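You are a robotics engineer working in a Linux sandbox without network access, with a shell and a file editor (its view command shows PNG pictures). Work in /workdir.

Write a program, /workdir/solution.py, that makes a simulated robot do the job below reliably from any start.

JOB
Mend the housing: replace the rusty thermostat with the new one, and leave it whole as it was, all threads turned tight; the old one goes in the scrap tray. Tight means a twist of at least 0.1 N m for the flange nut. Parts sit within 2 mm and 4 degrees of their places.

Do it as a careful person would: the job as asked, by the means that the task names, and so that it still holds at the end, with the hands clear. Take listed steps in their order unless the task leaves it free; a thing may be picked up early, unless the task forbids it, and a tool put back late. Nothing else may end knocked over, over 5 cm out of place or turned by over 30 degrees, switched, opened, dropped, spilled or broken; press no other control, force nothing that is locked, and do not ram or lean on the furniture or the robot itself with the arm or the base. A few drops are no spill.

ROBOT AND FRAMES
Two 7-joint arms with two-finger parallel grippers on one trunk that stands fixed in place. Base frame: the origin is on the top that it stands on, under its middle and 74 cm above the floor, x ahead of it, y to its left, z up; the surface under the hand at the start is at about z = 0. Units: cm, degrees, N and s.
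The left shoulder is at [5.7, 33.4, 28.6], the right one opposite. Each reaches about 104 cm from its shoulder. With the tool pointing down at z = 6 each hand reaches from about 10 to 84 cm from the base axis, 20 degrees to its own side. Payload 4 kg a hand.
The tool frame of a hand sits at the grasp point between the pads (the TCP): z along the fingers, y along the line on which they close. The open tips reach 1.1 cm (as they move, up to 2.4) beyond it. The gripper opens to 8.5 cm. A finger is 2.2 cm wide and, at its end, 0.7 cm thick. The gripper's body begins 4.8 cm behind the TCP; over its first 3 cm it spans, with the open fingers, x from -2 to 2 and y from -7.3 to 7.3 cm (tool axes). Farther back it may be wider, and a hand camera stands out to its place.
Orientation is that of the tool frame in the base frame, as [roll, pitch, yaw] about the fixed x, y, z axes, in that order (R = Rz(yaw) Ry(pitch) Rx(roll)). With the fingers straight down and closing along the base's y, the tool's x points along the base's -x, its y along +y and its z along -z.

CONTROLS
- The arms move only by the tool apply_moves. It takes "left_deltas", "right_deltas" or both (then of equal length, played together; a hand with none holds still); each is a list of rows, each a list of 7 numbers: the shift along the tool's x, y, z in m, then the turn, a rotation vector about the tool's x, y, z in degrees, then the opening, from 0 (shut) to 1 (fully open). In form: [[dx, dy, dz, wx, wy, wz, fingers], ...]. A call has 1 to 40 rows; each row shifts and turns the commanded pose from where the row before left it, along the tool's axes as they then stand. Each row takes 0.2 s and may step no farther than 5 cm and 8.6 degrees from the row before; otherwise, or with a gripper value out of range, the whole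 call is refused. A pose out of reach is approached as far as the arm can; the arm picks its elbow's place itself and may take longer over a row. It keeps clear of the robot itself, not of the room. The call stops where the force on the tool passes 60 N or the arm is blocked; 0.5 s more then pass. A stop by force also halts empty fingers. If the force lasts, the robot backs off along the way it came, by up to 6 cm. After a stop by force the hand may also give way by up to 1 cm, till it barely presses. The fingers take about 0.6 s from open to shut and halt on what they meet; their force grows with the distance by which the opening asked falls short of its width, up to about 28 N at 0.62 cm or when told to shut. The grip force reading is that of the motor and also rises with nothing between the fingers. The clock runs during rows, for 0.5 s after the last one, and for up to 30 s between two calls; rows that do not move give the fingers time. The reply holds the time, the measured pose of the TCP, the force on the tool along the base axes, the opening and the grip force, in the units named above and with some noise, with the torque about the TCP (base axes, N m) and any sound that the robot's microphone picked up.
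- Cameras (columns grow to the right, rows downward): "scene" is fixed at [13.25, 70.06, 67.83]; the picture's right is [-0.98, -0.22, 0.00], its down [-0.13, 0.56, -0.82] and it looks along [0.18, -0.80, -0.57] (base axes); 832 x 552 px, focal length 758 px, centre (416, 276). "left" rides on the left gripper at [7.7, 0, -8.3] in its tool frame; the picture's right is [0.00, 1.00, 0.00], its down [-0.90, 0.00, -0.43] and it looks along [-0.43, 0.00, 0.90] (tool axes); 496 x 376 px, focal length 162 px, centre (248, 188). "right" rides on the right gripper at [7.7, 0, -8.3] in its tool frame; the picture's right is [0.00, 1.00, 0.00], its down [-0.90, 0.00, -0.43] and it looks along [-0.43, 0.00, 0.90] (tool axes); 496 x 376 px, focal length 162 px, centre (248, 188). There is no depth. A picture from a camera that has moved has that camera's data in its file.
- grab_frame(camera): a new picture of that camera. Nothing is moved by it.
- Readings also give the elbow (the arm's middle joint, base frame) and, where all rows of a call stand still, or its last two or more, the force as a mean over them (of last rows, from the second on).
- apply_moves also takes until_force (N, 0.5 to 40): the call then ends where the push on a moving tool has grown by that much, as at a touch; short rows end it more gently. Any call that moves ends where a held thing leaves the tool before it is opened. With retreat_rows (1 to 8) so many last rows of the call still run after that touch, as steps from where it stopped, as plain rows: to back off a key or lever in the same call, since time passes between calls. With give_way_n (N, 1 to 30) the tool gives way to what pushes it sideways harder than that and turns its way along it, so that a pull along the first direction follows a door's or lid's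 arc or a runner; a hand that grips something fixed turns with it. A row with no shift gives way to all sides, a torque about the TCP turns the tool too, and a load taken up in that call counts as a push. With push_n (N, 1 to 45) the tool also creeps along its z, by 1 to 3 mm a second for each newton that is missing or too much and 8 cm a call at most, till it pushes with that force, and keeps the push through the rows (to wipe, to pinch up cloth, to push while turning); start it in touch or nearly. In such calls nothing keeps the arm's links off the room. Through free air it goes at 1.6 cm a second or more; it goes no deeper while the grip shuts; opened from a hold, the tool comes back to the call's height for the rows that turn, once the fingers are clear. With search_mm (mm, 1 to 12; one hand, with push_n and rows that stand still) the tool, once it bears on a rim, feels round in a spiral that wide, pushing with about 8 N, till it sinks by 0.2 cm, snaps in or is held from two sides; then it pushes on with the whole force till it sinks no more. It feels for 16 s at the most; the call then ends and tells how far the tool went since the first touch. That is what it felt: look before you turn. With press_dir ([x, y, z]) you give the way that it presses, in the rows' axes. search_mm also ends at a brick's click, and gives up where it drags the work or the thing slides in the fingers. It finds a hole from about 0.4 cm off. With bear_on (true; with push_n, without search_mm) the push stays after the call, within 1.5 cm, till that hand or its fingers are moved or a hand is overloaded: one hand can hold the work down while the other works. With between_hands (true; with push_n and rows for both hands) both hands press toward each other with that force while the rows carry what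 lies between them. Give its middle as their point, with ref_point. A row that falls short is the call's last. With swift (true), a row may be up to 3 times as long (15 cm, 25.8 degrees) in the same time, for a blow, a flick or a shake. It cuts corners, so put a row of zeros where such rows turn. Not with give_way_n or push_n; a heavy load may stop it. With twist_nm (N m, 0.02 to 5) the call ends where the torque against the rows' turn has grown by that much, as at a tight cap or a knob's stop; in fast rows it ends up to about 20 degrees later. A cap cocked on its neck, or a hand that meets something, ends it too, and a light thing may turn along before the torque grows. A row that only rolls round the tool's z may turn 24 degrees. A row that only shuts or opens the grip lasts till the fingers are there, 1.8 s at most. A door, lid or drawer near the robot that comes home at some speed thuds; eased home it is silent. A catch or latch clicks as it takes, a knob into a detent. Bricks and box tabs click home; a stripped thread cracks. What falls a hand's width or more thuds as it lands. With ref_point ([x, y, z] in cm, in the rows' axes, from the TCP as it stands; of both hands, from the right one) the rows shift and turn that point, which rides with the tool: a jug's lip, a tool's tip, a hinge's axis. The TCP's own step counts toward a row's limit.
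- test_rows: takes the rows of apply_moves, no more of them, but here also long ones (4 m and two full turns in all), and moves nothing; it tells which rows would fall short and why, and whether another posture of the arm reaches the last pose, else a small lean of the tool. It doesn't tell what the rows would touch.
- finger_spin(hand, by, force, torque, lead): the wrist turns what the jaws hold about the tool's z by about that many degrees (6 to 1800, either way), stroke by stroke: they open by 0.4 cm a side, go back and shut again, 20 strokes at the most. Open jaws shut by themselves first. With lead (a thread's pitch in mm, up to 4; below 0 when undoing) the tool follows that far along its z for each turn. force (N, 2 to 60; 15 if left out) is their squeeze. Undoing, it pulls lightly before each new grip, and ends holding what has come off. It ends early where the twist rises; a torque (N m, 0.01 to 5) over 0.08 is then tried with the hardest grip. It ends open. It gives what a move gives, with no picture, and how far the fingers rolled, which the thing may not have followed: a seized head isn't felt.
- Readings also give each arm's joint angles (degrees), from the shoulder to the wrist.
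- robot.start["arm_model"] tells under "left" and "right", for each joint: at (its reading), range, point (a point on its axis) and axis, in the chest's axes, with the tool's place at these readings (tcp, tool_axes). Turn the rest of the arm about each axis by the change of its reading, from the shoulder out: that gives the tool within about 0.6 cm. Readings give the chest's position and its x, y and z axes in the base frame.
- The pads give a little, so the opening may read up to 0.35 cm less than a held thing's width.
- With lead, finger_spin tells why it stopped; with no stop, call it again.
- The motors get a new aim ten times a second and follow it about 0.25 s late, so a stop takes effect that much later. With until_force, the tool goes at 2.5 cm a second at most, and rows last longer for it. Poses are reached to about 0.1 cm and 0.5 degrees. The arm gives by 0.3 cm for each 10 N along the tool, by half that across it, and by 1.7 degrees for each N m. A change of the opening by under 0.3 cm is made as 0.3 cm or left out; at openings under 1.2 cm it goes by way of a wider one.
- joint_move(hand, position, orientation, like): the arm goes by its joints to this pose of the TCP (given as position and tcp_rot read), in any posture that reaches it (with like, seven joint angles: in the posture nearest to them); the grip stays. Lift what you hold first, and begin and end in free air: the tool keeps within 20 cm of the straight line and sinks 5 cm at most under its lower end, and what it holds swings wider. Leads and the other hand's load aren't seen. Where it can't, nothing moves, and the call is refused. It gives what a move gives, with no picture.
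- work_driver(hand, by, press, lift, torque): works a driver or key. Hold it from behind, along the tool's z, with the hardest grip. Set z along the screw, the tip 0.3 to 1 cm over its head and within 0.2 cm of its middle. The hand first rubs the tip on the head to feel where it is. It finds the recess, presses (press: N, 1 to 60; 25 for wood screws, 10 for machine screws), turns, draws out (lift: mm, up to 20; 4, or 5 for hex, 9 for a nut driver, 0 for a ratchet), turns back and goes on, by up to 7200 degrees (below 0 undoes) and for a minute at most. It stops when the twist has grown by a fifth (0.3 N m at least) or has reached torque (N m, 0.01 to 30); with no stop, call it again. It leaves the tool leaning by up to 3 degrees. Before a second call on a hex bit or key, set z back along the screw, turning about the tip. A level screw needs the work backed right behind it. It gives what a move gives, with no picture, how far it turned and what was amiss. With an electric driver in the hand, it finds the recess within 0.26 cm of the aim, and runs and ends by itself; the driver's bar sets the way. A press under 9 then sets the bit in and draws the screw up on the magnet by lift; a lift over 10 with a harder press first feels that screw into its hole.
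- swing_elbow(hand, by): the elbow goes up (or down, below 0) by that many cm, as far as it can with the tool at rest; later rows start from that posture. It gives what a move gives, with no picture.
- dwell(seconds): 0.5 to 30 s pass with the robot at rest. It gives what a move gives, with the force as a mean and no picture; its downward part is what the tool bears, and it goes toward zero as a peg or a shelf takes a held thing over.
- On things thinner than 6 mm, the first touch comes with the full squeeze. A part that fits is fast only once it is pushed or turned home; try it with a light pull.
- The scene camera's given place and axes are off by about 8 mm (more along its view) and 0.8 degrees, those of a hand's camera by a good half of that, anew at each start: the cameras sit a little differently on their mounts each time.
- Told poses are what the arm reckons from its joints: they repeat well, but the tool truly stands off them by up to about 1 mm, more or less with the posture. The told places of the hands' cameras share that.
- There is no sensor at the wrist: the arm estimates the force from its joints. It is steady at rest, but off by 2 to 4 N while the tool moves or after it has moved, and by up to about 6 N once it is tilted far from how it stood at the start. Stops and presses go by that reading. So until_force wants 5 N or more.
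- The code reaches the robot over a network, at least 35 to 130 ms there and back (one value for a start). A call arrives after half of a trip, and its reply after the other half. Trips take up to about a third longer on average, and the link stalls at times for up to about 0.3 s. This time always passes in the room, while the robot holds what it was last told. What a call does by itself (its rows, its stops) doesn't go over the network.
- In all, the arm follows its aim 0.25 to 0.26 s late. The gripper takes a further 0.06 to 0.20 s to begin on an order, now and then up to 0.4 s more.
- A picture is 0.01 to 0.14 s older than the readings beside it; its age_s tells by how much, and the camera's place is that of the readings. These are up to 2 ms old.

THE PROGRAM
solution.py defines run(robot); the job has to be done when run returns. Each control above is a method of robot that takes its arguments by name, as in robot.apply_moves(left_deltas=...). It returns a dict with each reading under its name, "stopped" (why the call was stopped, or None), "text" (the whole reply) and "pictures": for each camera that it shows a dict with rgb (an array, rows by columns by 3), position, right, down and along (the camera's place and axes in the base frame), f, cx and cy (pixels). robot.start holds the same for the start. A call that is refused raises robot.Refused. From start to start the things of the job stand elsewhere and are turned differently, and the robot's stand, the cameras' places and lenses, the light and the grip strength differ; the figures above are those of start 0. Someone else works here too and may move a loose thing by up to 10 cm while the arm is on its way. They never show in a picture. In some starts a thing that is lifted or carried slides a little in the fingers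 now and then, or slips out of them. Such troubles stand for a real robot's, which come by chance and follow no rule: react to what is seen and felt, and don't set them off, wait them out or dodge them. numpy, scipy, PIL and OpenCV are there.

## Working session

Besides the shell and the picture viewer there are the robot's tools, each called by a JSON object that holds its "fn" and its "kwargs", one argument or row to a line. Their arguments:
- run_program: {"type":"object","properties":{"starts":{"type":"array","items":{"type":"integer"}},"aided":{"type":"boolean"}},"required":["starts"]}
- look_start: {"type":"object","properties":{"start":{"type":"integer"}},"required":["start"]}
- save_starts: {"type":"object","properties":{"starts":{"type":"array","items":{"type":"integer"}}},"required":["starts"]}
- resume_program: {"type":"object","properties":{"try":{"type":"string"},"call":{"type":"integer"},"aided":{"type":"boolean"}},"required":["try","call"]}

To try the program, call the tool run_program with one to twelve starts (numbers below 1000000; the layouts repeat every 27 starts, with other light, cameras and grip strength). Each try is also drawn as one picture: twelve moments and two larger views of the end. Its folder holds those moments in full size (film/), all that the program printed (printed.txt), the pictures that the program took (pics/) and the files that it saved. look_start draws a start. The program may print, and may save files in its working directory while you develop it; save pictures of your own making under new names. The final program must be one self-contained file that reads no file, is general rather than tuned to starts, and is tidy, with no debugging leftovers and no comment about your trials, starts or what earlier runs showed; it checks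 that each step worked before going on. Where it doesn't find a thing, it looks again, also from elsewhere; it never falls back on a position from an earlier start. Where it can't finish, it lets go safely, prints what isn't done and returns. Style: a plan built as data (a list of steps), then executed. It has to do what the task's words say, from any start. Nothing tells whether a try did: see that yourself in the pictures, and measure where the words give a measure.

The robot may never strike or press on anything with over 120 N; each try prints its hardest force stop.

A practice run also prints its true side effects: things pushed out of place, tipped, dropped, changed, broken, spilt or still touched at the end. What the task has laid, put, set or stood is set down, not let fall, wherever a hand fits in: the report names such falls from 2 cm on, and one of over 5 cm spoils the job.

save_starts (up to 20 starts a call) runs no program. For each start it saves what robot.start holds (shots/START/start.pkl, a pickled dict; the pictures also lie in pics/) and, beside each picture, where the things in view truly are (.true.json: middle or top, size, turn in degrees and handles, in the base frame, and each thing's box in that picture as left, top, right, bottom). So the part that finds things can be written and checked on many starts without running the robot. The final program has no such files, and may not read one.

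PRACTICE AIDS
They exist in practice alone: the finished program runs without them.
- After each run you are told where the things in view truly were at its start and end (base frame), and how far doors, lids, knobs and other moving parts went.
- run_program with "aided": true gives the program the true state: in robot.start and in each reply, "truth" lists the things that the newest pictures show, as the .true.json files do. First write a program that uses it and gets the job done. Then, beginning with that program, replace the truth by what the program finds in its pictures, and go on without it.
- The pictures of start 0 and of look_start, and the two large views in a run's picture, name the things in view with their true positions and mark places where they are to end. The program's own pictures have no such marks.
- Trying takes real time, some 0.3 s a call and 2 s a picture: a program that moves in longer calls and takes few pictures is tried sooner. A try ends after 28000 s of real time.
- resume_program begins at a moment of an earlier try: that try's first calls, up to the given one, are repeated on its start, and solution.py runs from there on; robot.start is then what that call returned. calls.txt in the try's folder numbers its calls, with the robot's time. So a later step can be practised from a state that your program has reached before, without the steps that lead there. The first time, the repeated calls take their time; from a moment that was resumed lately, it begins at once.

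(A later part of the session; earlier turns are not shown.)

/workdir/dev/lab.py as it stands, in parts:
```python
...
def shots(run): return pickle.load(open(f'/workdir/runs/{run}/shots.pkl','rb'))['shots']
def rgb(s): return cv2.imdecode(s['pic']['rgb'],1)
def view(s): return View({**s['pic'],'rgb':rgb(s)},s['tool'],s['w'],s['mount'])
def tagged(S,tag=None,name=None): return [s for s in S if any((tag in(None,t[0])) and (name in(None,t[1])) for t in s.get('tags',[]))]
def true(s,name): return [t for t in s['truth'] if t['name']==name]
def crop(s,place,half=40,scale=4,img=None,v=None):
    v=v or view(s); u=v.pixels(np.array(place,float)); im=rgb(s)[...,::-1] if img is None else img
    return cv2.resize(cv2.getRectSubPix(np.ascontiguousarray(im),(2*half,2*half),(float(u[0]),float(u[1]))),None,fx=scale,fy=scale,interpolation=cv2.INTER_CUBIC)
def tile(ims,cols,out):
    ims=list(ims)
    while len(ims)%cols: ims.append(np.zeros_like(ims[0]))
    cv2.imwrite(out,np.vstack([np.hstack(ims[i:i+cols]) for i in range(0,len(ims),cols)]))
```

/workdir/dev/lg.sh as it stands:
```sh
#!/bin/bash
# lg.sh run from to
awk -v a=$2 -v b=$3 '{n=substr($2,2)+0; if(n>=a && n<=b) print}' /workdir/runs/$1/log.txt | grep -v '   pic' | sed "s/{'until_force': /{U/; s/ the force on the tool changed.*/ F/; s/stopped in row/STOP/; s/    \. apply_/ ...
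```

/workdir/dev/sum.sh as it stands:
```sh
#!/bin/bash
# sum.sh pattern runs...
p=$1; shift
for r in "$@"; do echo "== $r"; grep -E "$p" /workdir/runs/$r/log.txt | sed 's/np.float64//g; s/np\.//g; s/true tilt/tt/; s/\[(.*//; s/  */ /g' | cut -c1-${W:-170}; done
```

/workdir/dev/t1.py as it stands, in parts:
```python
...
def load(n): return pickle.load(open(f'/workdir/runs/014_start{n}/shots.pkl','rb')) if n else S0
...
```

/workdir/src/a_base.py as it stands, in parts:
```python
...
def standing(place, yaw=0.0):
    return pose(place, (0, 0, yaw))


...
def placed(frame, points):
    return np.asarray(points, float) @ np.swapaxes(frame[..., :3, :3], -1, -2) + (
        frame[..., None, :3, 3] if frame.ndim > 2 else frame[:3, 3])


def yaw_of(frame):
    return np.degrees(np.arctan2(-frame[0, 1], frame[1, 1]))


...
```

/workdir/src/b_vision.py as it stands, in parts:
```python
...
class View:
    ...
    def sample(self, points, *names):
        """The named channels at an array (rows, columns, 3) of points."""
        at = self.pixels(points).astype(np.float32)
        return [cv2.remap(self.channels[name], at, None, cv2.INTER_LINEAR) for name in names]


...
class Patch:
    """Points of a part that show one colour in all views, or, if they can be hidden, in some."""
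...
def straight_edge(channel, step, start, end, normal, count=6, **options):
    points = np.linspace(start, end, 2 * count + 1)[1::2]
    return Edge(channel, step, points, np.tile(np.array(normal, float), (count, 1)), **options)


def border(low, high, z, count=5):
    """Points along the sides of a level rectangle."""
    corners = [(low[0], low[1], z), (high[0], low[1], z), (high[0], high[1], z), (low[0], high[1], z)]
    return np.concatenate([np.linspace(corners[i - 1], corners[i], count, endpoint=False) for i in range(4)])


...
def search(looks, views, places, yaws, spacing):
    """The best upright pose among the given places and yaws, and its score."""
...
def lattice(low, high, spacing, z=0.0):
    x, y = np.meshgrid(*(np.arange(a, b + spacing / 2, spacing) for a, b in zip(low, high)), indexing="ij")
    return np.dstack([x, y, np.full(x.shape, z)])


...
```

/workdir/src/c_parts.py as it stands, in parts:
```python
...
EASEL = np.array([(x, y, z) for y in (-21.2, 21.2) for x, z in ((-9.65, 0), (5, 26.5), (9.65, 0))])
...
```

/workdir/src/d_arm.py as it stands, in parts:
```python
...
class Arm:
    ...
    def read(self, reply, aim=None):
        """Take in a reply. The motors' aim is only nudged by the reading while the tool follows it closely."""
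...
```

```bash
cd /workdir && W=170 dev/sum.sh 'TROUBLE|MOVED|GONE|BLOB|EXAMINED|HOVER|CLOSED|CHOSE|LEAFLET' 025_start62 | head -70
```

```text
== 025_start62
 19.7 #6 LEAFLET leaflet est [40.22 0.19 0. ] 5 tilt 0 score 0.38 
 97.0 #64 BLOB new thermostat est [ 29.4 -24.53 1.98] -0 tilt 0 score 0.24 
 111.0 #75 EXAMINED new thermostat est [ 44.37 -11.82 0.71] 143 tilt 82 score -0.01 {'views': 4}
 111.0 #75 BLOB new thermostat est [ 17.55 -36.38 1.98] -0 tilt 0 score 0.20 
 111.0 #75 TROUBLE the left hand has no free way []
 114.2 #77 TROUBLE the left hand has no free way []
 123.9 #82 BLOB new thermostat est [55.65 16.96 1.98] -0 tilt 0 score 0.53 
 139.0 #93 EXAMINED new thermostat est [58.81 17.49 0. ] -112 tilt 0 score 1.35 {'views': 4}
 139.0 #93 CHOSE first nut est [35.97 15.88 9.9 ] 0 tilt 0 {'starts': 12, 'cost': (6.254917043612748), 'grip': (1.28, (180.0), (0.0))}
 378.3 #111 CHOSE first nut est [40.04 29.08 0. ] -2 tilt 0 {'starts': 4, 'cost': (2.884011168991571), 'grip': (1.28, (180.0), (0.0))}
 378.3 #111 CHOSE second nut est [35.98 6.28 9.9 ] 0 tilt 0 {'starts': 12, 'cost': (5.04624522738729), 'grip': (1.28, (180.0), (0.0))}
 598.3 #125 TROUBLE the second nut slipped out []
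 605.3 #130 BLOB second nut est [24.72 -1.86 0.47] -0 tilt 0 score 0.65 
 624.7 #143 EXAMINED second nut est [24.55 -1.85 0. ] 84 tilt 0 score 0.92 {'views': 4}
 624.7 #143 CHOSE second nut est [24.54 -1.86 0. ] 62 tilt 0 {'starts': 12, 'cost': (1.07612996481563), 'grip': (1.28, (180.0), (0.0))}
 624.7 #143 CHOSE outlet est [35.98 11.08 7.5 ] 0 tilt 0 {'starts': 4, 'cost': (5.4561277553296375), 'grip': (3.0, (180.0), (0.0))}
 635.3 #149 CLOSED l outlet est [35.98 11.08 7.5 ] 0 tilt 0 w 2.99 
 647.1 #158 CHOSE outlet est [22.92 6.51 0. ] -30 tilt 0 {'starts': 4, 'cost': (4.334657471325455), 'grip': (3.0, (179.99999914622634), (0.0))}
 647.1 #158 CHOSE rusty thermostat est [35.98 11.08 4.7 ] 90 tilt 0 {'starts': 4, 'cost': (6.873169370576899), 'grip': (1.2, (180.0), (0.0))}
 658.5 #164 CLOSED l rusty thermostat est [35.98 11.08 4.7 ] 90 tilt 0 w 1.21 
 682.9 #175 CHOSE new thermostat est [58.81 17.49 0. ] -112 tilt 0 {'starts': 2, 'cost': (1.6944932931608947), 'grip': (1.2, (180.0), (0.0))}
 682.9 #175 CHOSE new thermostat est [58.81 17.49 0. ] -112 tilt 0 {'starts': 2, 'cost': (7.795833898804425), 'grip': (1.2, (180.0), (0.0))}
 692.5 #179 HOVER l new thermostat est [59.81 17.86 0. ] -48 tilt 0 w 2.99 score 0.14 
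 692.5 #179 TROUBLE the new thermostat isn't where it was []
 701.6 #184 BLOB new thermostat est [59.88 18.65 1.98] -0 tilt 0 score 0.44 
 713.6 #193 EXAMINED new thermostat est [64.88 16.79 0. ] 86 tilt 0 score 1.42 {'views': 4}
 713.6 #193 CHOSE new thermostat est [64.88 16.79 0. ] 86 tilt 0 {'starts': 4, 'cost': (1.4994152073781664), 'grip': (1.2, (179.99999914622634), (0.0))}
 713.6 #193 CHOSE new thermostat est [64.88 16.79 0. ] 86 tilt 0 {'starts': 4, 'cost': (8.145785202101438), 'grip': (1.2, (179.99999914622634), (0.0))}
 720.1 #196 HOVER l new thermostat est [65.61 17.25 0. ] 68 tilt 0 w 2.99 score 0.09 
 720.1 #196 TROUBLE the new thermostat isn't where it was []
 726.2 #201 BLOB new thermostat est [65.81 17.81 1.98] -0 tilt 0 score 0.41 
 738.7 #211 EXAMINED new thermostat est [71. 15.97 0. ] 146 tilt 0 score 1.19 {'views': 4}
 738.7 #211 CHOSE new thermostat est [71. 15.97 0. ] 146 tilt 0 {'starts': 4, 'cost': (2.0747792199686987), 'grip': (1.2, (180.0), (0.0))}
 738.7 #211 CHOSE new thermostat est [71. 15.97 0. ] 146 tilt 0 {'starts': 4, 'cost': (10.180834883145275), 'grip': (1.2, (180.0), (0.0))}
 743.7 #214 HOVER l new thermostat est [71.3 15.28 0. ] -136 tilt 0 w 2.97 score 0.13 
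 743.7 #214 TROUBLE the new thermostat isn't where it was []
 748.1 #217 BLOB new thermostat est [65.81 3.41 1.98] -0 tilt 0 score 0.22 
 761.5 #226 EXAMINED new thermostat est [68.38 2.71 0. ] 130 tilt 0 score 1.38 {'views': 4}
 761.5 #226 CHOSE new thermostat est [68.38 2.71 0. ] 130 tilt 0 {'starts': 4, 'cost': (4.239631037751952), 'grip': (1.2, (179.99999914622634), (0.0))}
 761.5 #226 CHOSE new thermostat est [68.38 2.71 0. ] 130 tilt 0 {'starts': 4, 'cost': (10.74961748585783), 'grip': (1.2, (179.99999914622634), (0.0))}
 766.6 #228 HOVER l new thermostat est [69.04 2.82 0. ] 106 tilt 0 w 3.04 score 0.07 
 766.6 #228 TROUBLE the new thermostat isn't where it was []
 769.5 #231 BLOB new thermostat est [ 64.96 -33.84 1.98] -0 tilt 0 score 0.23 
 794.6 #247 EXAMINED new thermostat est [ 61.67 -22.07 0.08] 169 tilt 114 score 0.09 {'views': 4}
 794.6 #247 BLOB new thermostat est [ 64.12 -14.37 1.98] -0 tilt 0 score 0.21 
 809.5 #256 EXAMINED new thermostat est [ 69.49 -17.28 0. ] 26 tilt 0 score 1.01 {'views': 4}
 809.5 #256 CHOSE new thermostat est [ 69.49 -17.28 0. ] 26 tilt 0 {'starts': 2, 'cost': inf, 'grip': None}
 809.5 #256 CHOSE new thermostat est [ 69.49 -17.28 0. ] 26 tilt 0 {'starts': 2, 'cost': inf, 'grip': None}
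 809.5 #256 CHOSE new thermostat est [ 69.49 -17.28 0. ] 26 tilt 0 {'starts': 648, 'cost': (4.64842650061286), 'grip': (5.4, (164.99999999999997), (0.7500002845912151))}
 818.3 #262 TROUBLE the fingers met something at the new thermostat []
 836.0 #273 BLOB new thermostat est [ 6.54 -10.14 1.98] -0 tilt 0 score 0.08 
 842.8 #276 TROUBLE the left hand has no free way []
 864.1 #287 TROUBLE the left hand has no free way []
 866.1 #289 EXAMINED new thermostat est [-0.12 5.09 0. ] -104 tilt 0 score 0.14 {'views': 4}
 875.6 #294 BLOB new thermostat est [ 37.87 -21.99 13.96] -0 tilt 0 score 0.15 
 893.8 #306 EXAMINED new thermostat est [ 36.06 -11.68 0.69] 9 tilt 79 score -0.01 {'views': 4}
 927.7 #324 BLOB new thermostat est [ 42.95 -38.92 1.98] -0 tilt 0 score 0.13 
 936.0 #327 TROUBLE the right hand has no free way []
 944.6 #332 TROUBLE the right hand has no free way []
 949.5 #336 EXAMINED new thermostat est [ 38.86 -55.08 1.55] 40 tilt 148 score 0.12 {'views': 4}
 967.2 #346 TROUBLE the new thermostat isn't in sight []
 982.4 #354 BLOB new thermostat est [ 6.54 -10.14 1.98] -0 tilt 0 score 0.09 
 988.6 #357 TROUBLE the left hand has no free way []
 1009.3 #368 TROUBLE the left hand has no free way []
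 1011.2 #370 EXAMINED new thermostat est [-0.84 2.6 4.51] 60 tilt 147 score 0.18 {'views': 4}
 1020.5 #375 BLOB new thermostat est [ 37.87 -21.99 13.96] -0 tilt 0 score 0.15 
 1040.0 #388 EXAMINED new thermostat est [ 36.23 -12.2 1.37] -175 tilt 73 score -0.02 {'views': 4}
 1040.0 #388 BLOB new thermostat est [ 30.25 -30.46 1.98] -0 tilt 0 score 0.08 
 1063.5 #401 EXAMINED new thermostat est [ 31.88 -34.66 -1.95] 177 tilt 82 score -0.43 {'views': 4}
```

```bash
cd /workdir && W=170 dev/sum.sh 'TROUBLE|CHECKED|SPUN|PULLED' 025_start53; W=120 dev/sum.sh 'CHECKED' 025_start5[12456789] 025_start6[01] 2>/dev/null; cd runs; for r in 025_start5[1246789] 025_start6[01]; do echo $r $(grep CHECKED $r/log.txt | sed 's/.*score//'); done; cat ../dev/lab.py
```

```text
== 025_start53
 173.7 #74 SPUN l first nut est [36. 10.76 9.9 ] 0 tilt 0 w 1.99 
 241.8 #75 SPUN l first nut est [36. 10.76 9.9 ] 0 tilt 0 w 1.99 
 308.0 #76 SPUN l first nut est [36. 10.76 9.9 ] 0 tilt 0 w 1.29 
 409.0 #92 SPUN l second nut est [36.01 1.16 9.9 ] 0 tilt 0 w 2.11 
 477.9 #93 SPUN l second nut est [36.01 1.16 9.9 ] 0 tilt 0 w 1.99 
 528.4 #94 SPUN l second nut est [36.01 1.16 9.9 ] 0 tilt 0 w 1.29 
 622.3 #160 CHECKED new thermostat est [36.01 5.96 4.7 ] 90 tilt 0 score 0.87 
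 652.1 #180 CHECKED outlet est [36.01 5.96 7.5 ] 0 tilt 0 score 0.59 
 675.2 #195 PULLED l first nut est [36.04 10.72 10.88] 174 tilt 0 w 1.29 {'rise': (0.0)}
 737.4 #198 SPUN l first nut est [36. 10.76 9.9 ] 0 tilt 0 w 1.99 {'rolled': 850.0}
 807.2 #199 SPUN l first nut est [36. 10.76 9.9 ] 0 tilt 0 w 1.99 {'rolled': 900.0}
 845.1 #200 SPUN l first nut est [36. 10.76 9.9 ] 0 tilt 0 w 1.99 {'rolled': 322.0}
 856.3 #201 SPUN l first nut est [36. 10.76 9.9 ] 0 tilt 0 w 1.99 {'rolled': 2.0}
 878.5 #210 CHECKED first nut est [36. 10.76 9.9 ] 0 tilt 0 score 0.21 
 878.5 #210 TROUBLE the first nut doesn't show at its place []
 886.7 #216 CHECKED first nut est [36. 10.76 9.9 ] 0 tilt 0 score 0.27 
 964.3 #223 SPUN l first nut est [36. 10.76 9.9 ] 0 tilt 0 w 2.11 
 1033.2 #224 SPUN l first nut est [36. 10.76 9.9 ] 0 tilt 0 w 1.99 
 1099.7 #225 SPUN l first nut est [36. 10.76 9.9 ] 0 tilt 0 w 1.29 
 1119.6 #234 PULLED l first nut est [36. 10.59 10.85] 174 tilt 0 w 1.29 {'rise': (0.0)}
 1192.2 #237 SPUN l first nut est [36. 10.76 9.9 ] 0 tilt 0 w 1.99 {'rolled': 920.0}
 1261.2 #238 SPUN l first nut est [36. 10.76 9.9 ] 0 tilt 0 w 1.99 {'rolled': 890.0}
 1297.5 #239 SPUN l first nut est [36. 10.76 9.9 ] 0 tilt 0 w 1.99 {'rolled': 245.0}
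 1308.6 #240 SPUN l first nut est [36. 10.76 9.9 ] 0 tilt 0 w 1.99 {'rolled': 2.0}
 1327.5 #248 CHECKED first nut est [36. 10.76 9.9 ] 0 tilt 0 score 0.33 
 1351.1 #263 PULLED l second nut est [35.98 1.01 10.68] 174 tilt 0 w 1.29 {'rise': (0.0)}
 1412.9 #266 SPUN l second nut est [36.01 1.16 9.9 ] 0 tilt 0 w 1.99 {'rolled': 850.0}
 1482.8 #267 SPUN l second nut est [36.01 1.16 9.9 ] 0 tilt 0 w 1.99 {'rolled': 900.0}
 1520.8 #268 SPUN l second nut est [36.01 1.16 9.9 ] 0 tilt 0 w 1.99 {'rolled': 296.0}
 1532.3 #269 SPUN l second nut est [36.01 1.16 9.9 ] 0 tilt 0 w 1.99 {'rolled': 2.0}
 1553.1 #277 CHECKED second nut est [36.01 1.16 9.9 ] 0 tilt 0 score 0.41 
== 025_start5[12456789]
/workdir/runs/025_start51/log.txt: 701.2 #211 CHECKED new thermostat est [30.98 0.95 4.7 ] 90 tilt 0 score 0.91 
/workdir/runs/025_start51/log.txt: 730.6 #231 CHECKED outlet est [30.98 0.95 7.5 ] 0 tilt 0 score 0.49 
/workdir/runs/025_start51/log.txt: 954.0 #259 CHECKED first nut est [30.98 5.75 9.9 ] 0 tilt 0 score 0.42 
/workdir/runs/025_start51/log.txt: 1178.3 #288 CHECKED second nut est [30.98 -3.85 9.9 ] 0 tilt 0 score 0.66 
/workdir/runs/025_start52/log.txt: 641.6 #162 CHECKED new thermostat est [30.96 1.01 4.7 ] 90 tilt 0 score 0.89 
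/workdir/runs/025_start52/log.txt: 670.5 #182 CHECKED outlet est [30.96 1.01 7.5 ] -0 tilt 0 score 0.57 
/workdir/runs/025_start52/log.txt: 899.2 #211 CHECKED first nut est [30.96 5.81 9.9 ] -0 tilt 0 score 0.45 
/workdir/runs/025_start52/log.txt: 1128.7 #239 CHECKED second nut est [30.95 -3.79 9.9 ] -0 tilt 0 score 0.55 
/workdir/runs/025_start54/log.txt: 648.5 #160 CHECKED new thermostat est [36.05 5.95 4.7 ] 90 tilt 0 score 0.83 
/workdir/runs/025_start54/log.txt: 678.6 #180 CHECKED outlet est [36.05 5.95 7.5 ] -0 tilt 0 score 0.59 
/workdir/runs/025_start54/log.txt: 913.7 #208 CHECKED first nut est [36.05 10.75 9.9 ] -0 tilt 0 score 0.55 
/workdir/runs/025_start54/log.txt: 1140.6 #236 CHECKED second nut est [36.04 1.15 9.9 ] -0 tilt 0 score 0.58 
/workdir/runs/025_start56/log.txt: 676.0 #168 CHECKED new thermostat est [26. 0.96 4.7 ] 90 tilt 0 score 0.94 
/workdir/runs/025_start56/log.txt: 708.3 #188 CHECKED outlet est [26. 0.96 7.5 ] -0 tilt 0 score 0.58 
/workdir/runs/025_start56/log.txt: 935.7 #218 CHECKED first nut est [26.01 5.76 9.9 ] -0 tilt 0 score 0.55 
/workdir/runs/025_start56/log.txt: 1163.8 #245 CHECKED second nut est [25.99 -3.84 9.9 ] -0 tilt 0 score 0.58 
/workdir/runs/025_start57/log.txt: 706.6 #203 CHECKED new thermostat est [35.97 5.89 4.7 ] 90 tilt 0 score 0.81 
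/workdir/runs/025_start57/log.txt: 735.0 #223 CHECKED outlet est [35.97 5.89 7.5 ] -0 tilt 0 score 0.53 
/workdir/runs/025_start57/log.txt: 961.9 #251 CHECKED first nut est [35.97 10.69 9.9 ] -0 tilt 0 score 0.44 
/workdir/runs/025_start57/log.txt: 1188.2 #278 CHECKED second nut est [35.96 1.09 9.9 ] -0 tilt 0 score 0.54 
/workdir/runs/025_start58/log.txt: 614.5 #157 CHECKED new thermostat est [36.04 -4.01 4.7 ] 90 tilt 0 score 0.91 
/workdir/runs/025_start58/log.txt: 644.7 #177 CHECKED outlet est [36.04 -4.01 7.5 ] 0 tilt 0 score 0.53 
/workdir/runs/025_start58/log.txt: 870.6 #205 CHECKED first nut est [36.04 0.79 9.9 ] 0 tilt 0 score 0.47 
/workdir/runs/025_start58/log.txt: 1098.5 #233 CHECKED second nut est [36.05 -8.81 9.9 ] 0 tilt 0 score 0.42 
/workdir/runs/025_start59/log.txt: 656.4 #171 CHECKED new thermostat est [30.98 11.05 4.7 ] 90 tilt 0 score 0.76 
/workdir/runs/025_start59/log.txt: 719.1 #208 CHECKED outlet est [30.98 11.05 7.5 ] 0 tilt 0 score 0.44 
/workdir/runs/025_start59/log.txt: 941.7 #237 CHECKED first nut est [30.96 15.85 9.9 ] 0 tilt 0 score 0.51 
/workdir/runs/025_start59/log.txt: 1173.0 #265 CHECKED second nut est [30.99 6.25 9.9 ] 0 tilt 0 score 0.44 
== 025_start6[01]
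/workdir/runs/025_start60/log.txt: 745.0 #244 CHECKED new thermostat est [36.01 0.99 4.7 ] 90 tilt 0 score 0.80 
/workdir/runs/025_start60/log.txt: 773.9 #264 CHECKED outlet est [36.01 0.99 7.5 ] 0 tilt 0 score 0.59 
/workdir/runs/025_start60/log.txt: 1008.0 #294 CHECKED first nut est [36. 5.79 9.9 ] 0 tilt 0 score 0.50 
/workdir/runs/025_start60/log.txt: 1237.2 #322 CHECKED second nut est [36.02 -3.81 9.9 ] 0 tilt 0 score 0.53 
/workdir/runs/025_start61/log.txt: 630.0 #159 CHECKED new thermostat est [30.99 10.99 4.7 ] 90 tilt 0 score 0.87 
/workdir/runs/025_start61/log.txt: 658.6 #179 CHECKED outlet est [30.99 10.99 7.5 ] -0 tilt 0 score 0.53 
/workdir/runs/025_start61/log.txt: 888.7 #210 CHECKED first nut est [30.99 15.79 9.9 ] -0 tilt 0 score 0.59 
/workdir/runs/025_start61/log.txt: 1111.6 #238 CHECKED second nut est [30.99 6.19 9.9 ] -0 tilt 0 score 0.54 
025_start51 0.91 0.49 0.42 0.66
025_start52 0.89 0.57 0.45 0.55
025_start54 0.83 0.59 0.55 0.58
025_start56 0.94 0.58 0.55 0.58
025_start57 0.81 0.53 0.44 0.54
025_start58 0.91 0.53 0.47 0.42
025_start59 0.76 0.44 0.51 0.44
025_start60 0.80 0.59 0.50 0.53
025_start61 0.87 0.53 0.59 0.54
# offline helpers on the shots that the harness saves
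import os,pickle,time,glob,sys
exec(''.join(open(f'/workdir/src/{f}').read() for f in sorted(os.listdir('/workdir/src')) if f.endswith('.py')))
np.set_printoptions(precision=2,suppress=True,linewidth=220)
def shots(run): return pickle.load(open(f'/workdir/runs/{run}/shots.pkl','rb'))['shots']
def rgb(s): return cv2.imdecode(s['pic']['rgb'],1)
def view(s): return View({**s['pic'],'rgb':rgb(s)},s['tool'],s['w'],s['mount'])
def tagged(S,tag=None,name=None): return [s for s in S if any((tag in(None,t[0])) and (name in(None,t[1])) for t in s.get('tags',[]))]
def true(s,name): return [t for t in s['truth'] if t['name']==name]
def crop(s,place,half=40,scale=4,img=None,v=None):
    v=v or view(s); u=v.pixels(np.array(place,float)); im=rgb(s)[...,::-1] if img is None else img
    return cv2.resize(cv2.getRectSubPix(np.ascontiguousarray(im),(2*half,2*half),(float(u[0]),float(u[1]))),None,fx=scale,fy=scale,interpolation=cv2.INTER_CUBIC)
def tile(ims,cols,out):
    ims=list(ims)
    while len(ims)%cols: ims.append(np.zeros_like(ims[0]))
    cv2.imwrite(out,np.vstack([np.hstack(ims[i:i+cols]) for i in range(0,len(ims),cols)]))
```

```bash
cd /workdir && grep -h LEAFLET runs/025_*/log.txt | sed 's/.*est//' ; dev/lg.sh 025_start55 146 158 | cut -c1-150; cat > /tmp/v1.py <<'EOF'
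exec(open('/workdir/dev/lab.py').read())
S=shots('025_start62')
ims=[rgb(s)[...,::-1] for s in S[:2]]+[rgb(s)[...,::-1] for s in tagged(S,'examined')[:2]]+[rgb(s)[...,::-1] for s in tagged(S,'hover')[:2]]
tile(ims,3,'/workdir/dev/v62.png')
S=shots('025_start53')
ims=[]
for s in tagged(S,'checked','first nut'):
    i=[k for k,x in enumerate(S) if x is s][0]
    for q in S[i-1:i+1]: ims.append(crop(q,(36,10.76,10.4),24,5))
tile(ims,6,'/workdir/dev/v53.png')
EOF
python3 /tmp/v1.py
```

```text
 [59.41 -5.28  0.  ] 6 tilt 0 score 0.46 
 [53.42  8.25  0.  ] 8 tilt 0 score 0.55 
 [53.3  17.64  0.  ] 6 tilt 0 score 0.58 
 [65.48  2.65  0.  ] -8 tilt 0 score 0.37 
 [51.03  6.41  0.  ] -5 tilt 0 score 0.57 
 [52.29 11.09  0.  ] 18 tilt 0 score 0.53 
 [59.49  6.48  0.  ] -11 tilt 0 score 0.37 
 [63.41  0.5   0.  ] -5 tilt 0 score 0.41 
 [60.19 10.48  0.  ] 14 tilt 0 score 0.52 
 [ 55.85 -12.35   0.  ] -6 tilt 0 score 0.55 
 [59.41 17.38  0.  ] 2 tilt 0 score 0.61 
 [40.22  0.19  0.  ] 5 tilt 0 score 0.38 
 611.0 #146 r 2 {} [22.94 22.51 5.62] [-180. 0. 121.] w 0.0 F [-0.1 0. -1. ] Tz -0.15 j [-24 32] 
 611.0 #146 CLOSED r new thermostat est [22.93 22.57 0. ] 121 tilt 0 w 0.0 
 611.0 #146 TROUBLE the fingers didn't close on the new thermostat []
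 612.4 #147 r 2 {} [22.94 22.51 5.63] [-180. 0. 121.] w 2.99 F [-0.2 0. -1. ] Tz -0.15 j [-24 32] 
 613.6 #148 r 3 {} [22.98 22.52 10.62] [180. 0. 121.] w 2.99 F [-1.1 -0.6 -0.8] Tz -0.28 j [-26 33] 
 615.4 #149 r 2 {} [22.96 22.52 11.91] [-180. 0. 121.] w 8.53 F [-0.6 -0.3 -1.4] Tz -0.12 j [-26 34] 
 618.7 #150 r 13 {} [22.93 22.5 23.99] [-180. -0. 23.] w 8.53 F [-0.8 -0.2 -1. ] Tz -0.29 j [ -4 -52] 
 622.1 #152 r 13 {} [22.93 22.57 23.91] [180. -0. 123.] w 8.53 F [ 0.3 0.1 -1.8] Tz 0.06 j [-27 39] 
 622.1 #153 BLOB new thermostat est [20.93 30.51 1.98] -0 tilt 0 score 0.51 
 625.4 #154 r 12 {} [23.89 20.08 13.23] [-180. 0. 32.] w 8.53 F [ 0.6 -1.1 0.6] Tz 0.04 j [ -4 -42] 
 626.4 #155 r 2 {U12.0} [23.87 20.07 12.27] [-180. 0. 32.] w 8.53 F [ 0.2 -1.1 0.2] Tz -0.07 j [ -4 -42] 
 626.4 #156 TROUBLE the right hand has no free way []
 626.4 #156 TROUBLE the right hand has no free way []
 626.4 #156 TROUBLE the right hand has no free way []
 628.6 #157 r 6 {} [20.81 30.5 12.34] [180. 0. -13.] w 8.53 F [ 0.3 0.9 -1.3] Tz 0.01 j [ 7 -87] 
 628.6 #158 EXAMINED new thermostat est [20.71 31.19 0. ] -46 tilt 0 score 0.88 {'views': 2}
 628.6 #158 CHOSE new thermostat est [20.92 31.1 0. ] -66 tilt 0 {'starts': 4, 'cost': np.float64(2.7367395056397523), 'grip': (1.2, np.float64(180.0)
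 628.6 #158 CHOSE new thermostat est [20.92 31.1 0. ] -66 tilt 0 {'starts': 4, 'cost': np.float64(6.275830597876474), 'grip': (1.2, np.float64(180.0),
 628.6 #158 TROUBLE the right hand has no free way []
 628.6 #158 CHOSE new thermostat est [20.92 31.1 0. ] -66 tilt 0 {'starts': 4, 'cost': np.float64(3.9303936432103423), 'grip': (1.2, np.float64(180.0)
 628.6 #158 CHOSE new thermostat est [20.92 31.1 0. ] -66 tilt 0 {'starts': 4, 'cost': np.float64(10.255922693672268), 'grip': (1.2, np.float64(180.0)
 628.6 #158 TROUBLE the right hand has no free way []
 628.6 #158 CHOSE new thermostat est [20.92 31.1 0. ] -66 tilt 0 {'starts': 4, 'cost': np.float64(12.736739505639752), 'grip': (1.2, np.float64(180.0)
 628.6 #158 CHOSE new thermostat est [20.92 31.1 0. ] -66 tilt 0 {'starts': 4, 'cost': np.float64(16.275830597876475), 'grip': (1.2, np.float64(180.0)
 628.6 #158 TROUBLE the right hand has no free way []
 628.6 #158 CHOSE new thermostat est [20.92 31.1 0. ] -66 tilt 0 {'starts': 4, 'cost': np.float64(13.930393643210342), 'grip': (1.2, np.float64(180.0)
 628.6 #158 CHOSE new thermostat est [20.92 31.1 0. ] -66 tilt 0 {'starts': 4, 'cost': np.float64(20.255922693672268), 'grip': (1.2, np.float64(180.0)
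 628.6 #158 TROUBLE the right hand has no free way []
 628.6 #158 CHOSE new thermostat est [20.92 31.1 0. ] -66 tilt 0 {'starts': 4, 'cost': np.float64(22.736739505639754), 'grip': (1.2, np.float64(180.0)
 628.6 #158 CHOSE new thermostat est [20.92 31.1 0. ] -66 tilt 0 {'starts': 4, 'cost': np.float64(26.275830597876475), 'grip': (1.2, np.float64(180.0)
 628.6 #158 TROUBLE the right hand has no free way []
 628.6 #158 CHOSE new thermostat est [20.92 31.1 0. ] -66 tilt 0 {'starts': 4, 'cost': np.float64(23.930393643210344), 'grip': (1.2, np.float64(180.0)
 628.6 #158 CHOSE new thermostat est [20.92 31.1 0. ] -66 tilt 0 {'starts': 4, 'cost': np.float64(30.255922693672268), 'grip': (1.2, np.float64(180.0)
 628.6 #158 TROUBLE the right hand has no free way []
 628.6 #158 CHOSE new thermostat est [20.92 31.1 0. ] -66 tilt 0 {'starts': 4, 'cost': np.float64(32.736739505639754), 'grip': (1.2, np.float64(180.0)
 628.6 #158 CHOSE new thermostat est [20.92 31.1 0. ] -66 tilt 0 {'starts': 4, 'cost': np.float64(36.27583059787647), 'grip': (1.2, np.float64(180.0),
 628.6 #158 TROUBLE the right hand has no free way []
```

View /workdir/dev/v62.png

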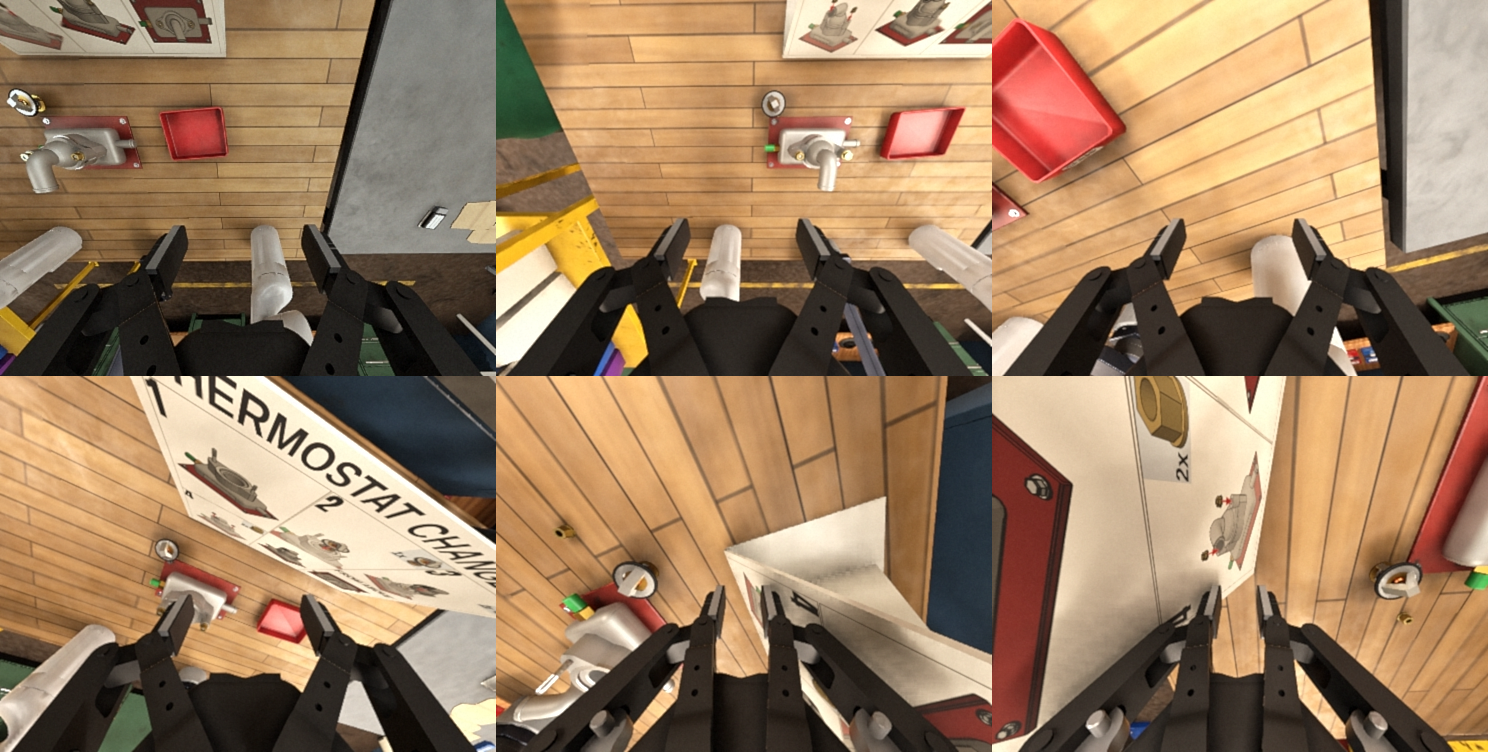

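View /workdir/dev/v53.png

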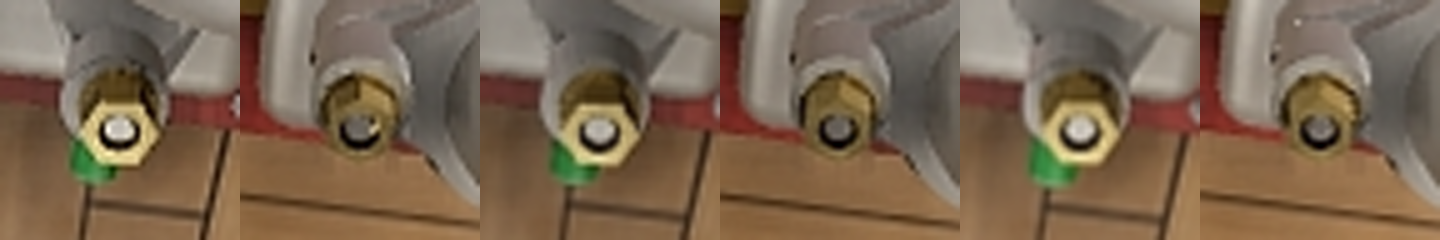

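```bash
cd /workdir && ls runs | sed 's/_start.*//' | uniq -c | tail -8; ls shots | tr '\n' ' '; cat > dev/a12.py <<'EOF'
exec(open('/workdir/dev/lab.py').read())
import json,re
def truth_of(start,name):
    for f in glob.glob(f'/workdir/shots/{start%27}/pics/*.true.json'):
        d=json.load(open(f)); d=d if isinstance(d,list) else d.get('things',d)
        for t in d:
            if t['name']==name and 'centre' in t: return t
DATA=[]
for r in sorted(glob.glob('/workdir/runs/02[0-9]_*')):
    if not os.path.exists(r+'/shots.pkl'): continue
    S=shots(os.path.basename(r)); n=int(r.split('start')[1])
    if not tagged(S,'leaflet'): continue
    i=[k for k,x in enumerate(S) if x is tagged(S,'leaflet')[0]][0]
    DATA.append((os.path.basename(r),S[:i+1],truth_of(n,'leaflet'),S[i+1]['things']['housing'][0], [s for s in S[i+1:i+17]]))
pickle.dump(DATA,open('/workdir/dev/leaf.pkl','wb'))
for r,S,t,h,_ in DATA:
    f=[x for x in S[-1]['tags'] if x[0]=='leaflet'][0]
    print(r,len(S),t and (t['centre'][:2],t['yaw']+90),f[2][:2,3],round(yaw_of(f[2])),round(f[3],2), 'rel',t and np.round(t['centre'][:2]-h[:2,3]))
EOF
python3 dev/a12.py
```

```text
     12 018
     12 019
      3 020
      6 021
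      6 022
      1 023
      1 024
     12 025
0 1 10 11 12 13 14 15 16 17 18 19 2 20 21 22 23 24 25 26 3 4 5 6 7 8 9 020_start27 2 ([64.9, 2.7], -8.0) [65.27  3.18] -8 0.46 rel [29. -3.]
020_start28 2 ([51.1, 6.5], -5.0) [51.09  6.44] -6 0.55 rel [21. -4.]
020_start29 2 ([52.0, 11.0], 19.0) [52.41 11.08] 18 0.6 rel [26. 10.]
021_start30 2 ([59.4, 6.5], -9.0) [60.    6.56] -9 0.43 rel [23.  0.]
021_start31 2 ([64.1, 0.0], -6.0) [64.45  0.04] -6 0.36 rel [28.  4.]
021_start32 2 ([60.5, 10.6], 14.0) [60.64 10.89] 15 0.4 rel [29. -0.]
021_start33 2 ([55.6, -12.7], -6.0) [ 54.44 -12.69] -6 0.55 rel [ 20. -13.]
021_start34 2 ([59.2, 17.7], 2.0) [58.43 17.44] 2 0.48 rel [28.  7.]
021_start35 2 ([63.9, -2.1], 0.0) [63.66 -2.29] -1 0.41 rel [ 28. -13.]
022_start36 2 ([65.6, 22.5], 0.0) [65.55 22.28] 0 0.44 rel [30.  6.]
022_start37 2 ([54.2, -1.3], -3.0) [54.81 -1.23] -3 0.47 rel [ 28. -12.]
022_start38 2 ([58.6, 0.9], 1.0) [58.3  -0.33] 1 0.48 rel [23. -5.]
022_start39 2 ([63.3, 5.2], 4.0) [63.02  5.68] 4 0.5 rel [27. -5.]
022_start40 2 None [65.56 15.96] -7 0.41 rel None
022_start41 2 ([54.3, 6.9], -9.0) [54.    6.32] -8 0.66 rel [18. -8.]
025_start51 2 ([59.3, -4.8], 6.0) [59.41 -5.28] 6 0.46 rel [29. -6.]
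025_start52 2 ([53.3, 7.8], 9.0) [53.42  8.25] 8 0.55 rel [23.  6.]
025_start53 2 ([53.1, 17.3], 6.0) [53.3  17.64] 6 0.58 rel [17. 13.]
025_start54 2 ([64.9, 2.7], -8.0) [65.48  2.65] -8 0.37 rel [28. -3.]
025_start55 2 ([51.1, 6.5], -5.0) [51.03  6.41] -5 0.57 rel [20. -4.]
025_start56 2 ([52.0, 11.0], 19.0) [52.29 11.09] 18 0.53 rel [26. 10.]
025_start57 2 ([59.4, 6.5], -9.0) [59.49  6.48] -11 0.37 rel [24.  1.]
025_start58 2 ([64.1, 0.0], -6.0) [63.41  0.5 ] -5 0.41 rel [29.  4.]
025_start59 2 ([60.5, 10.6], 14.0) [60.19 10.48] 14 0.52 rel [30. -0.]
025_start60 2 ([55.6, -12.7], -6.0) [ 55.85 -12.35] -6 0.55 rel [ 19. -14.]
025_start61 2 ([59.2, 17.7], 2.0) [59.41 17.38] 2 0.61 rel [28.  7.]
025_start62 2 ([63.9, -2.1], 0.0) [40.22  0.19] 5 0.38 rel [ 28. -13.]
```

```bash
cd /workdir && cat > dev/a13.py <<'EOF'
exec(open('/workdir/dev/lab.py').read())
DATA=pickle.load(open('/workdir/dev/leaf.pkl','rb'))
face=EASEL[0]+lattice((0.03,0.03),(0.3,0.97),0.03)[...,:2]@(EASEL[[1,3]]-EASEL[0])
front=lattice((-14,-20),(-11.5,20),0.5)
ims=[]
for r,S,t,h,C in DATA[::2]:
    if not t: continue
    f=standing((*t['centre'][:2],0),t['yaw']+90); out=r
    for s in S:
        v=view(s)
        a=np.array(v.sample(placed(f,face),'redness','yellowness','light','foreign','seen')); m=a[4]>0.9
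        b=np.array(v.sample(placed(f,front),'redness','yellowness','light','foreign','seen')); mb=b[4]>0.9
        out+=f" | {np.median(a[:4,m],axis=1) if m.any() else None} wood {np.percentile(b[0,mb]+b[1,mb],[3,50])}"
    print(out)
EOF
python3 dev/a13.py
```

```text
020_start27 | [-0.16 -0.2   0.24  1.  ] wood [-0.    0.06] | [-0.18 -0.22  0.33  1.  ] wood [-0.15  0.02]
020_start29 | [-0.14 -0.2   0.16  1.  ] wood [-0.06  0.01] | [-0.13 -0.19  0.18  1.  ] wood [-0.11 -0.04]
021_start31 | [-0.13 -0.19 -0.    1.  ] wood [0.04 0.1 ] | [-0.16 -0.2   0.33  1.  ] wood [-0.15  0.01]
021_start33 | [-0.14 -0.19  0.    1.  ] wood [-0.02  0.07] | [-0.18 -0.23  0.34  1.  ] wood [-0.14 -0.04]
021_start35 | [-0.15 -0.2   0.06  1.  ] wood [-0.02  0.06] | [-0.18 -0.23  0.38  1.  ] wood [-0.12 -0.  ]
022_start37 | [-0.14 -0.2   0.01  1.  ] wood [-0.05  0.06] | [-0.14 -0.2   0.12  1.  ] wood [-0.18 -0.06]
022_start39 | [-0.15 -0.2   0.27  1.  ] wood [-0.05  0.04] | [-0.17 -0.22  0.24  1.  ] wood [-0.11 -0.  ]
022_start41 | [-0.14 -0.19  0.04  1.  ] wood [-0.1   0.08] | [-0.17 -0.23  0.26  1.  ] wood [-0.21  0.02]
025_start52 | [-0.14 -0.19  0.18  1.  ] wood [-0.06  0.03] | [-0.15 -0.2   0.15  1.  ] wood [-0.17 -0.03]
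025_start54 | [-0.13 -0.19 -0.01  1.  ] wood [0.   0.06] | [-0.16 -0.22  0.28  1.  ] wood [-0.13  0.05]
025_start56 | [-0.12 -0.19  0.03  1.  ] wood [-0.08 -0.  ] | [-0.15 -0.2   0.22  1.  ] wood [-0.1  -0.03]
025_start58 | [-0.15 -0.19 -0.02  1.  ] wood [-0.01  0.07] | [-0.16 -0.2   0.03  1.  ] wood [-0.13  0.02]
025_start60 | [-0.15 -0.19  0.23  1.  ] wood [-0.03  0.1 ] | [-0.18 -0.23  0.33  1.  ] wood [-0.15 -0.05]
025_start62 | [-0.15 -0.2   0.06  1.  ] wood [-0.    0.07] | [-0.16 -0.22  0.13  1.  ] wood [-0.12  0.01]
```

```bash
cd /workdir && cat > dev/a14.py <<'EOF'
exec(open('/workdir/dev/lab.py').read())
DATA=pickle.load(open('/workdir/dev/leaf.pkl','rb'))
def looks(ch,top):
    return [Patch(ch, EASEL[0] + border((0.03, 0.02), (top, 0.98), 0, 8)[:, :2] @ (EASEL[[1, 3]] - EASEL[0])),
           straight_edge(ch, 0.7, EASEL[0], EASEL[3], (-1, 0, 0), 16, reach=2.0),
           *(straight_edge(ch, 0.7, EASEL[at], (EASEL[at]+ top*(EASEL[at + 1]-EASEL[at])), (0, side, 0), 8, reach=2.0, weight=0.5)
             for at, side in ((0, -1), (3, 1)))]
for r,S,t,h,C in DATA:
    if not t: continue
    V=[view(s) for s in S]; out=r
    f=standing((*t['centre'][:2],0),t['yaw']+90)
    for ch,top in (('foreign',0.25),('grey',0.25)):
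        L=looks(ch,top)
        g=lattice((h[0,3]+14,-40),(80,50),3).reshape(-1,3)
        a,sa=search(L,V,g,np.arange(-45,46,7.5),3)
        b,sb=search(L,V,g[np.linalg.norm(g-f[:3,3],axis=1)>12],np.arange(-45,46,7.5),3)
        out+=f" | {ch} err {a[:2,3]-f[:2,3]} {yaw_of(a)-yaw_of(f):.0f} {sa:.2f} other {sb:.2f} at {np.round(b[:2,3]-f[:2,3])}"
    print(out)
EOF
python3 dev/a14.py
```

```text
020_start27 | foreign err [0.36 0.45] 0 0.62 other 0.39 at [ 2. 13.] | grey err [0.35 0.46] 0 0.62 other 0.43 at [ 2. 13.]
020_start28 | foreign err [-0.03 -0.01] -1 0.54 other 0.45 at [ 8. -0.] | grey err [-0.04 -0.  ] -1 0.53 other 0.31 at [ 1. 13.]
020_start29 | foreign err [0.39 0.18] -1 0.61 other 0.60 at [0. 0.] | grey err [0.37 0.18] -1 0.60 other 0.43 at [9. 5.]
021_start30 | foreign err [-0.12  0.1 ] 0 0.59 other 0.47 at [ 0. -0.] | grey err [-0.12  0.11] 0 0.58 other 0.32 at [ -1. -11.]
021_start31 | foreign err [ 0.32 -0.09] 0 0.54 other 0.46 at [ 0. -0.] | grey err [ 0.32 -0.08] 0 0.54 other 0.35 at [ 2. 13.]
021_start32 | foreign err [0.67 0.13] -2 0.52 other 0.50 at [1. 0.] | grey err [0.14 0.3 ] 1 0.51 other 0.32 at [-3. 13.]
021_start33 | foreign err [-1.16  0.01] 0 0.57 other 0.57 at [-1.  0.] | grey err [-1.17 -0.  ] -0 0.56 other 0.33 at [ 1. 13.]
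021_start34 | foreign err [-0.78 -0.29] -0 0.58 other 0.58 at [-1. -0.] | grey err [-0.79 -0.29] -0 0.57 other 0.32 at [-1. 13.]
021_start35 | foreign err [-0.07 -0.27] -0 0.61 other 0.61 at [-0. -0.] | grey err [-0.09 -0.27] -0 0.62 other 0.40 at [-0. 13.]
022_start36 | foreign err [-0.09 -0.21] -0 0.58 other 0.58 at [-0. -0.] | grey err [-0.09 -0.21] -0 0.58 other 0.33 at [-0. 13.]
022_start37 | foreign err [ 0.59 -0.18] 0 0.52 other 0.52 at [ 1. -0.] | grey err [ 0.02 -0.21] 2 0.44 other 0.43 at [ 0. -0.]
022_start38 | foreign err [-0.28 -1.29] -1 0.64 other 0.64 at [-0. -1.] | grey err [-0.28 -1.28] -1 0.63 other 0.43 at [-0. 12.]
022_start39 | foreign err [-0.27  0.4 ] 0 0.69 other 0.68 at [-0.  0.] | grey err [-0.28  0.4 ] 0 0.69 other 0.47 at [-1. 13.]
022_start41 | foreign err [-0.28 -0.58] 1 0.70 other 0.70 at [-0. -1.] | grey err [-0.28 -0.57] 1 0.70 other 0.70 at [-0. -1.]
025_start51 | foreign err [ 0.13 -0.52] 0 0.64 other 0.61 at [ 0. -1.] | grey err [ 0.13 -0.52] 0 0.63 other 0.36 at [-1. 13.]
025_start52 | foreign err [0.06 0.55] -1 0.57 other 0.56 at [0. 0.] | grey err [-0.32  0.3 ] -2 0.46 other 0.44 at [10.  2.]
025_start53 | foreign err [0.23 0.39] 0 0.58 other 0.43 at [12.  8.] | grey err [0.22 0.39] 0 0.57 other 0.44 at [-0.  0.]
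025_start54 | foreign err [ 0.29 -0.13] -0 0.53 other 0.53 at [ 0. -0.] | grey err [ 0.28 -0.12] -0 0.54 other 0.34 at [ 2. 13.]
025_start55 | foreign err [-0.06 -0.06] -0 0.59 other 0.46 at [10.  0.] | grey err [-0.07 -0.05] 0 0.58 other 0.45 at [10. -0.]
025_start56 | foreign err [-0.   -0.12] 0 0.54 other 0.54 at [-0. -0.] | grey err [-0.01 -0.11] 0 0.53 other 0.45 at [ 7. 19.]
025_start57 | foreign err [ 0.1  -0.03] -2 0.51 other 0.52 at [ 1. -0.] | grey err [0.62 0.14] -0 0.57 other 0.33 at [ 3. 14.]
025_start58 | foreign err [-0.72  0.48] 1 0.60 other 0.59 at [-1.  0.] | grey err [-0.73  0.48] 1 0.60 other 0.41 at [ 1. 13.]
025_start59 | foreign err [-0.31 -0.12] 0 0.65 other 0.65 at [-0. -0.] | grey err [-0.32 -0.12] 0 0.65 other 0.37 at [  2. -11.]
025_start60 | foreign err [0.31 0.34] 1 0.62 other 0.36 at [-5.  9.] | grey err [0.3  0.34] 1 0.61 other 0.34 at [ 2. 13.]
025_start61 | foreign err [ 0.19 -0.31] -0 0.76 other 0.76 at [ 0. -0.] | grey err [ 0.19 -0.31] -0 0.75 other 0.43 at [-0. 13.]
025_start62 | foreign err [-0.94  0.34] -0 0.56 other 0.56 at [-1.  0.] | grey err [-0.94  0.34] -0 0.55 other 0.34 at [-0. 14.]
```

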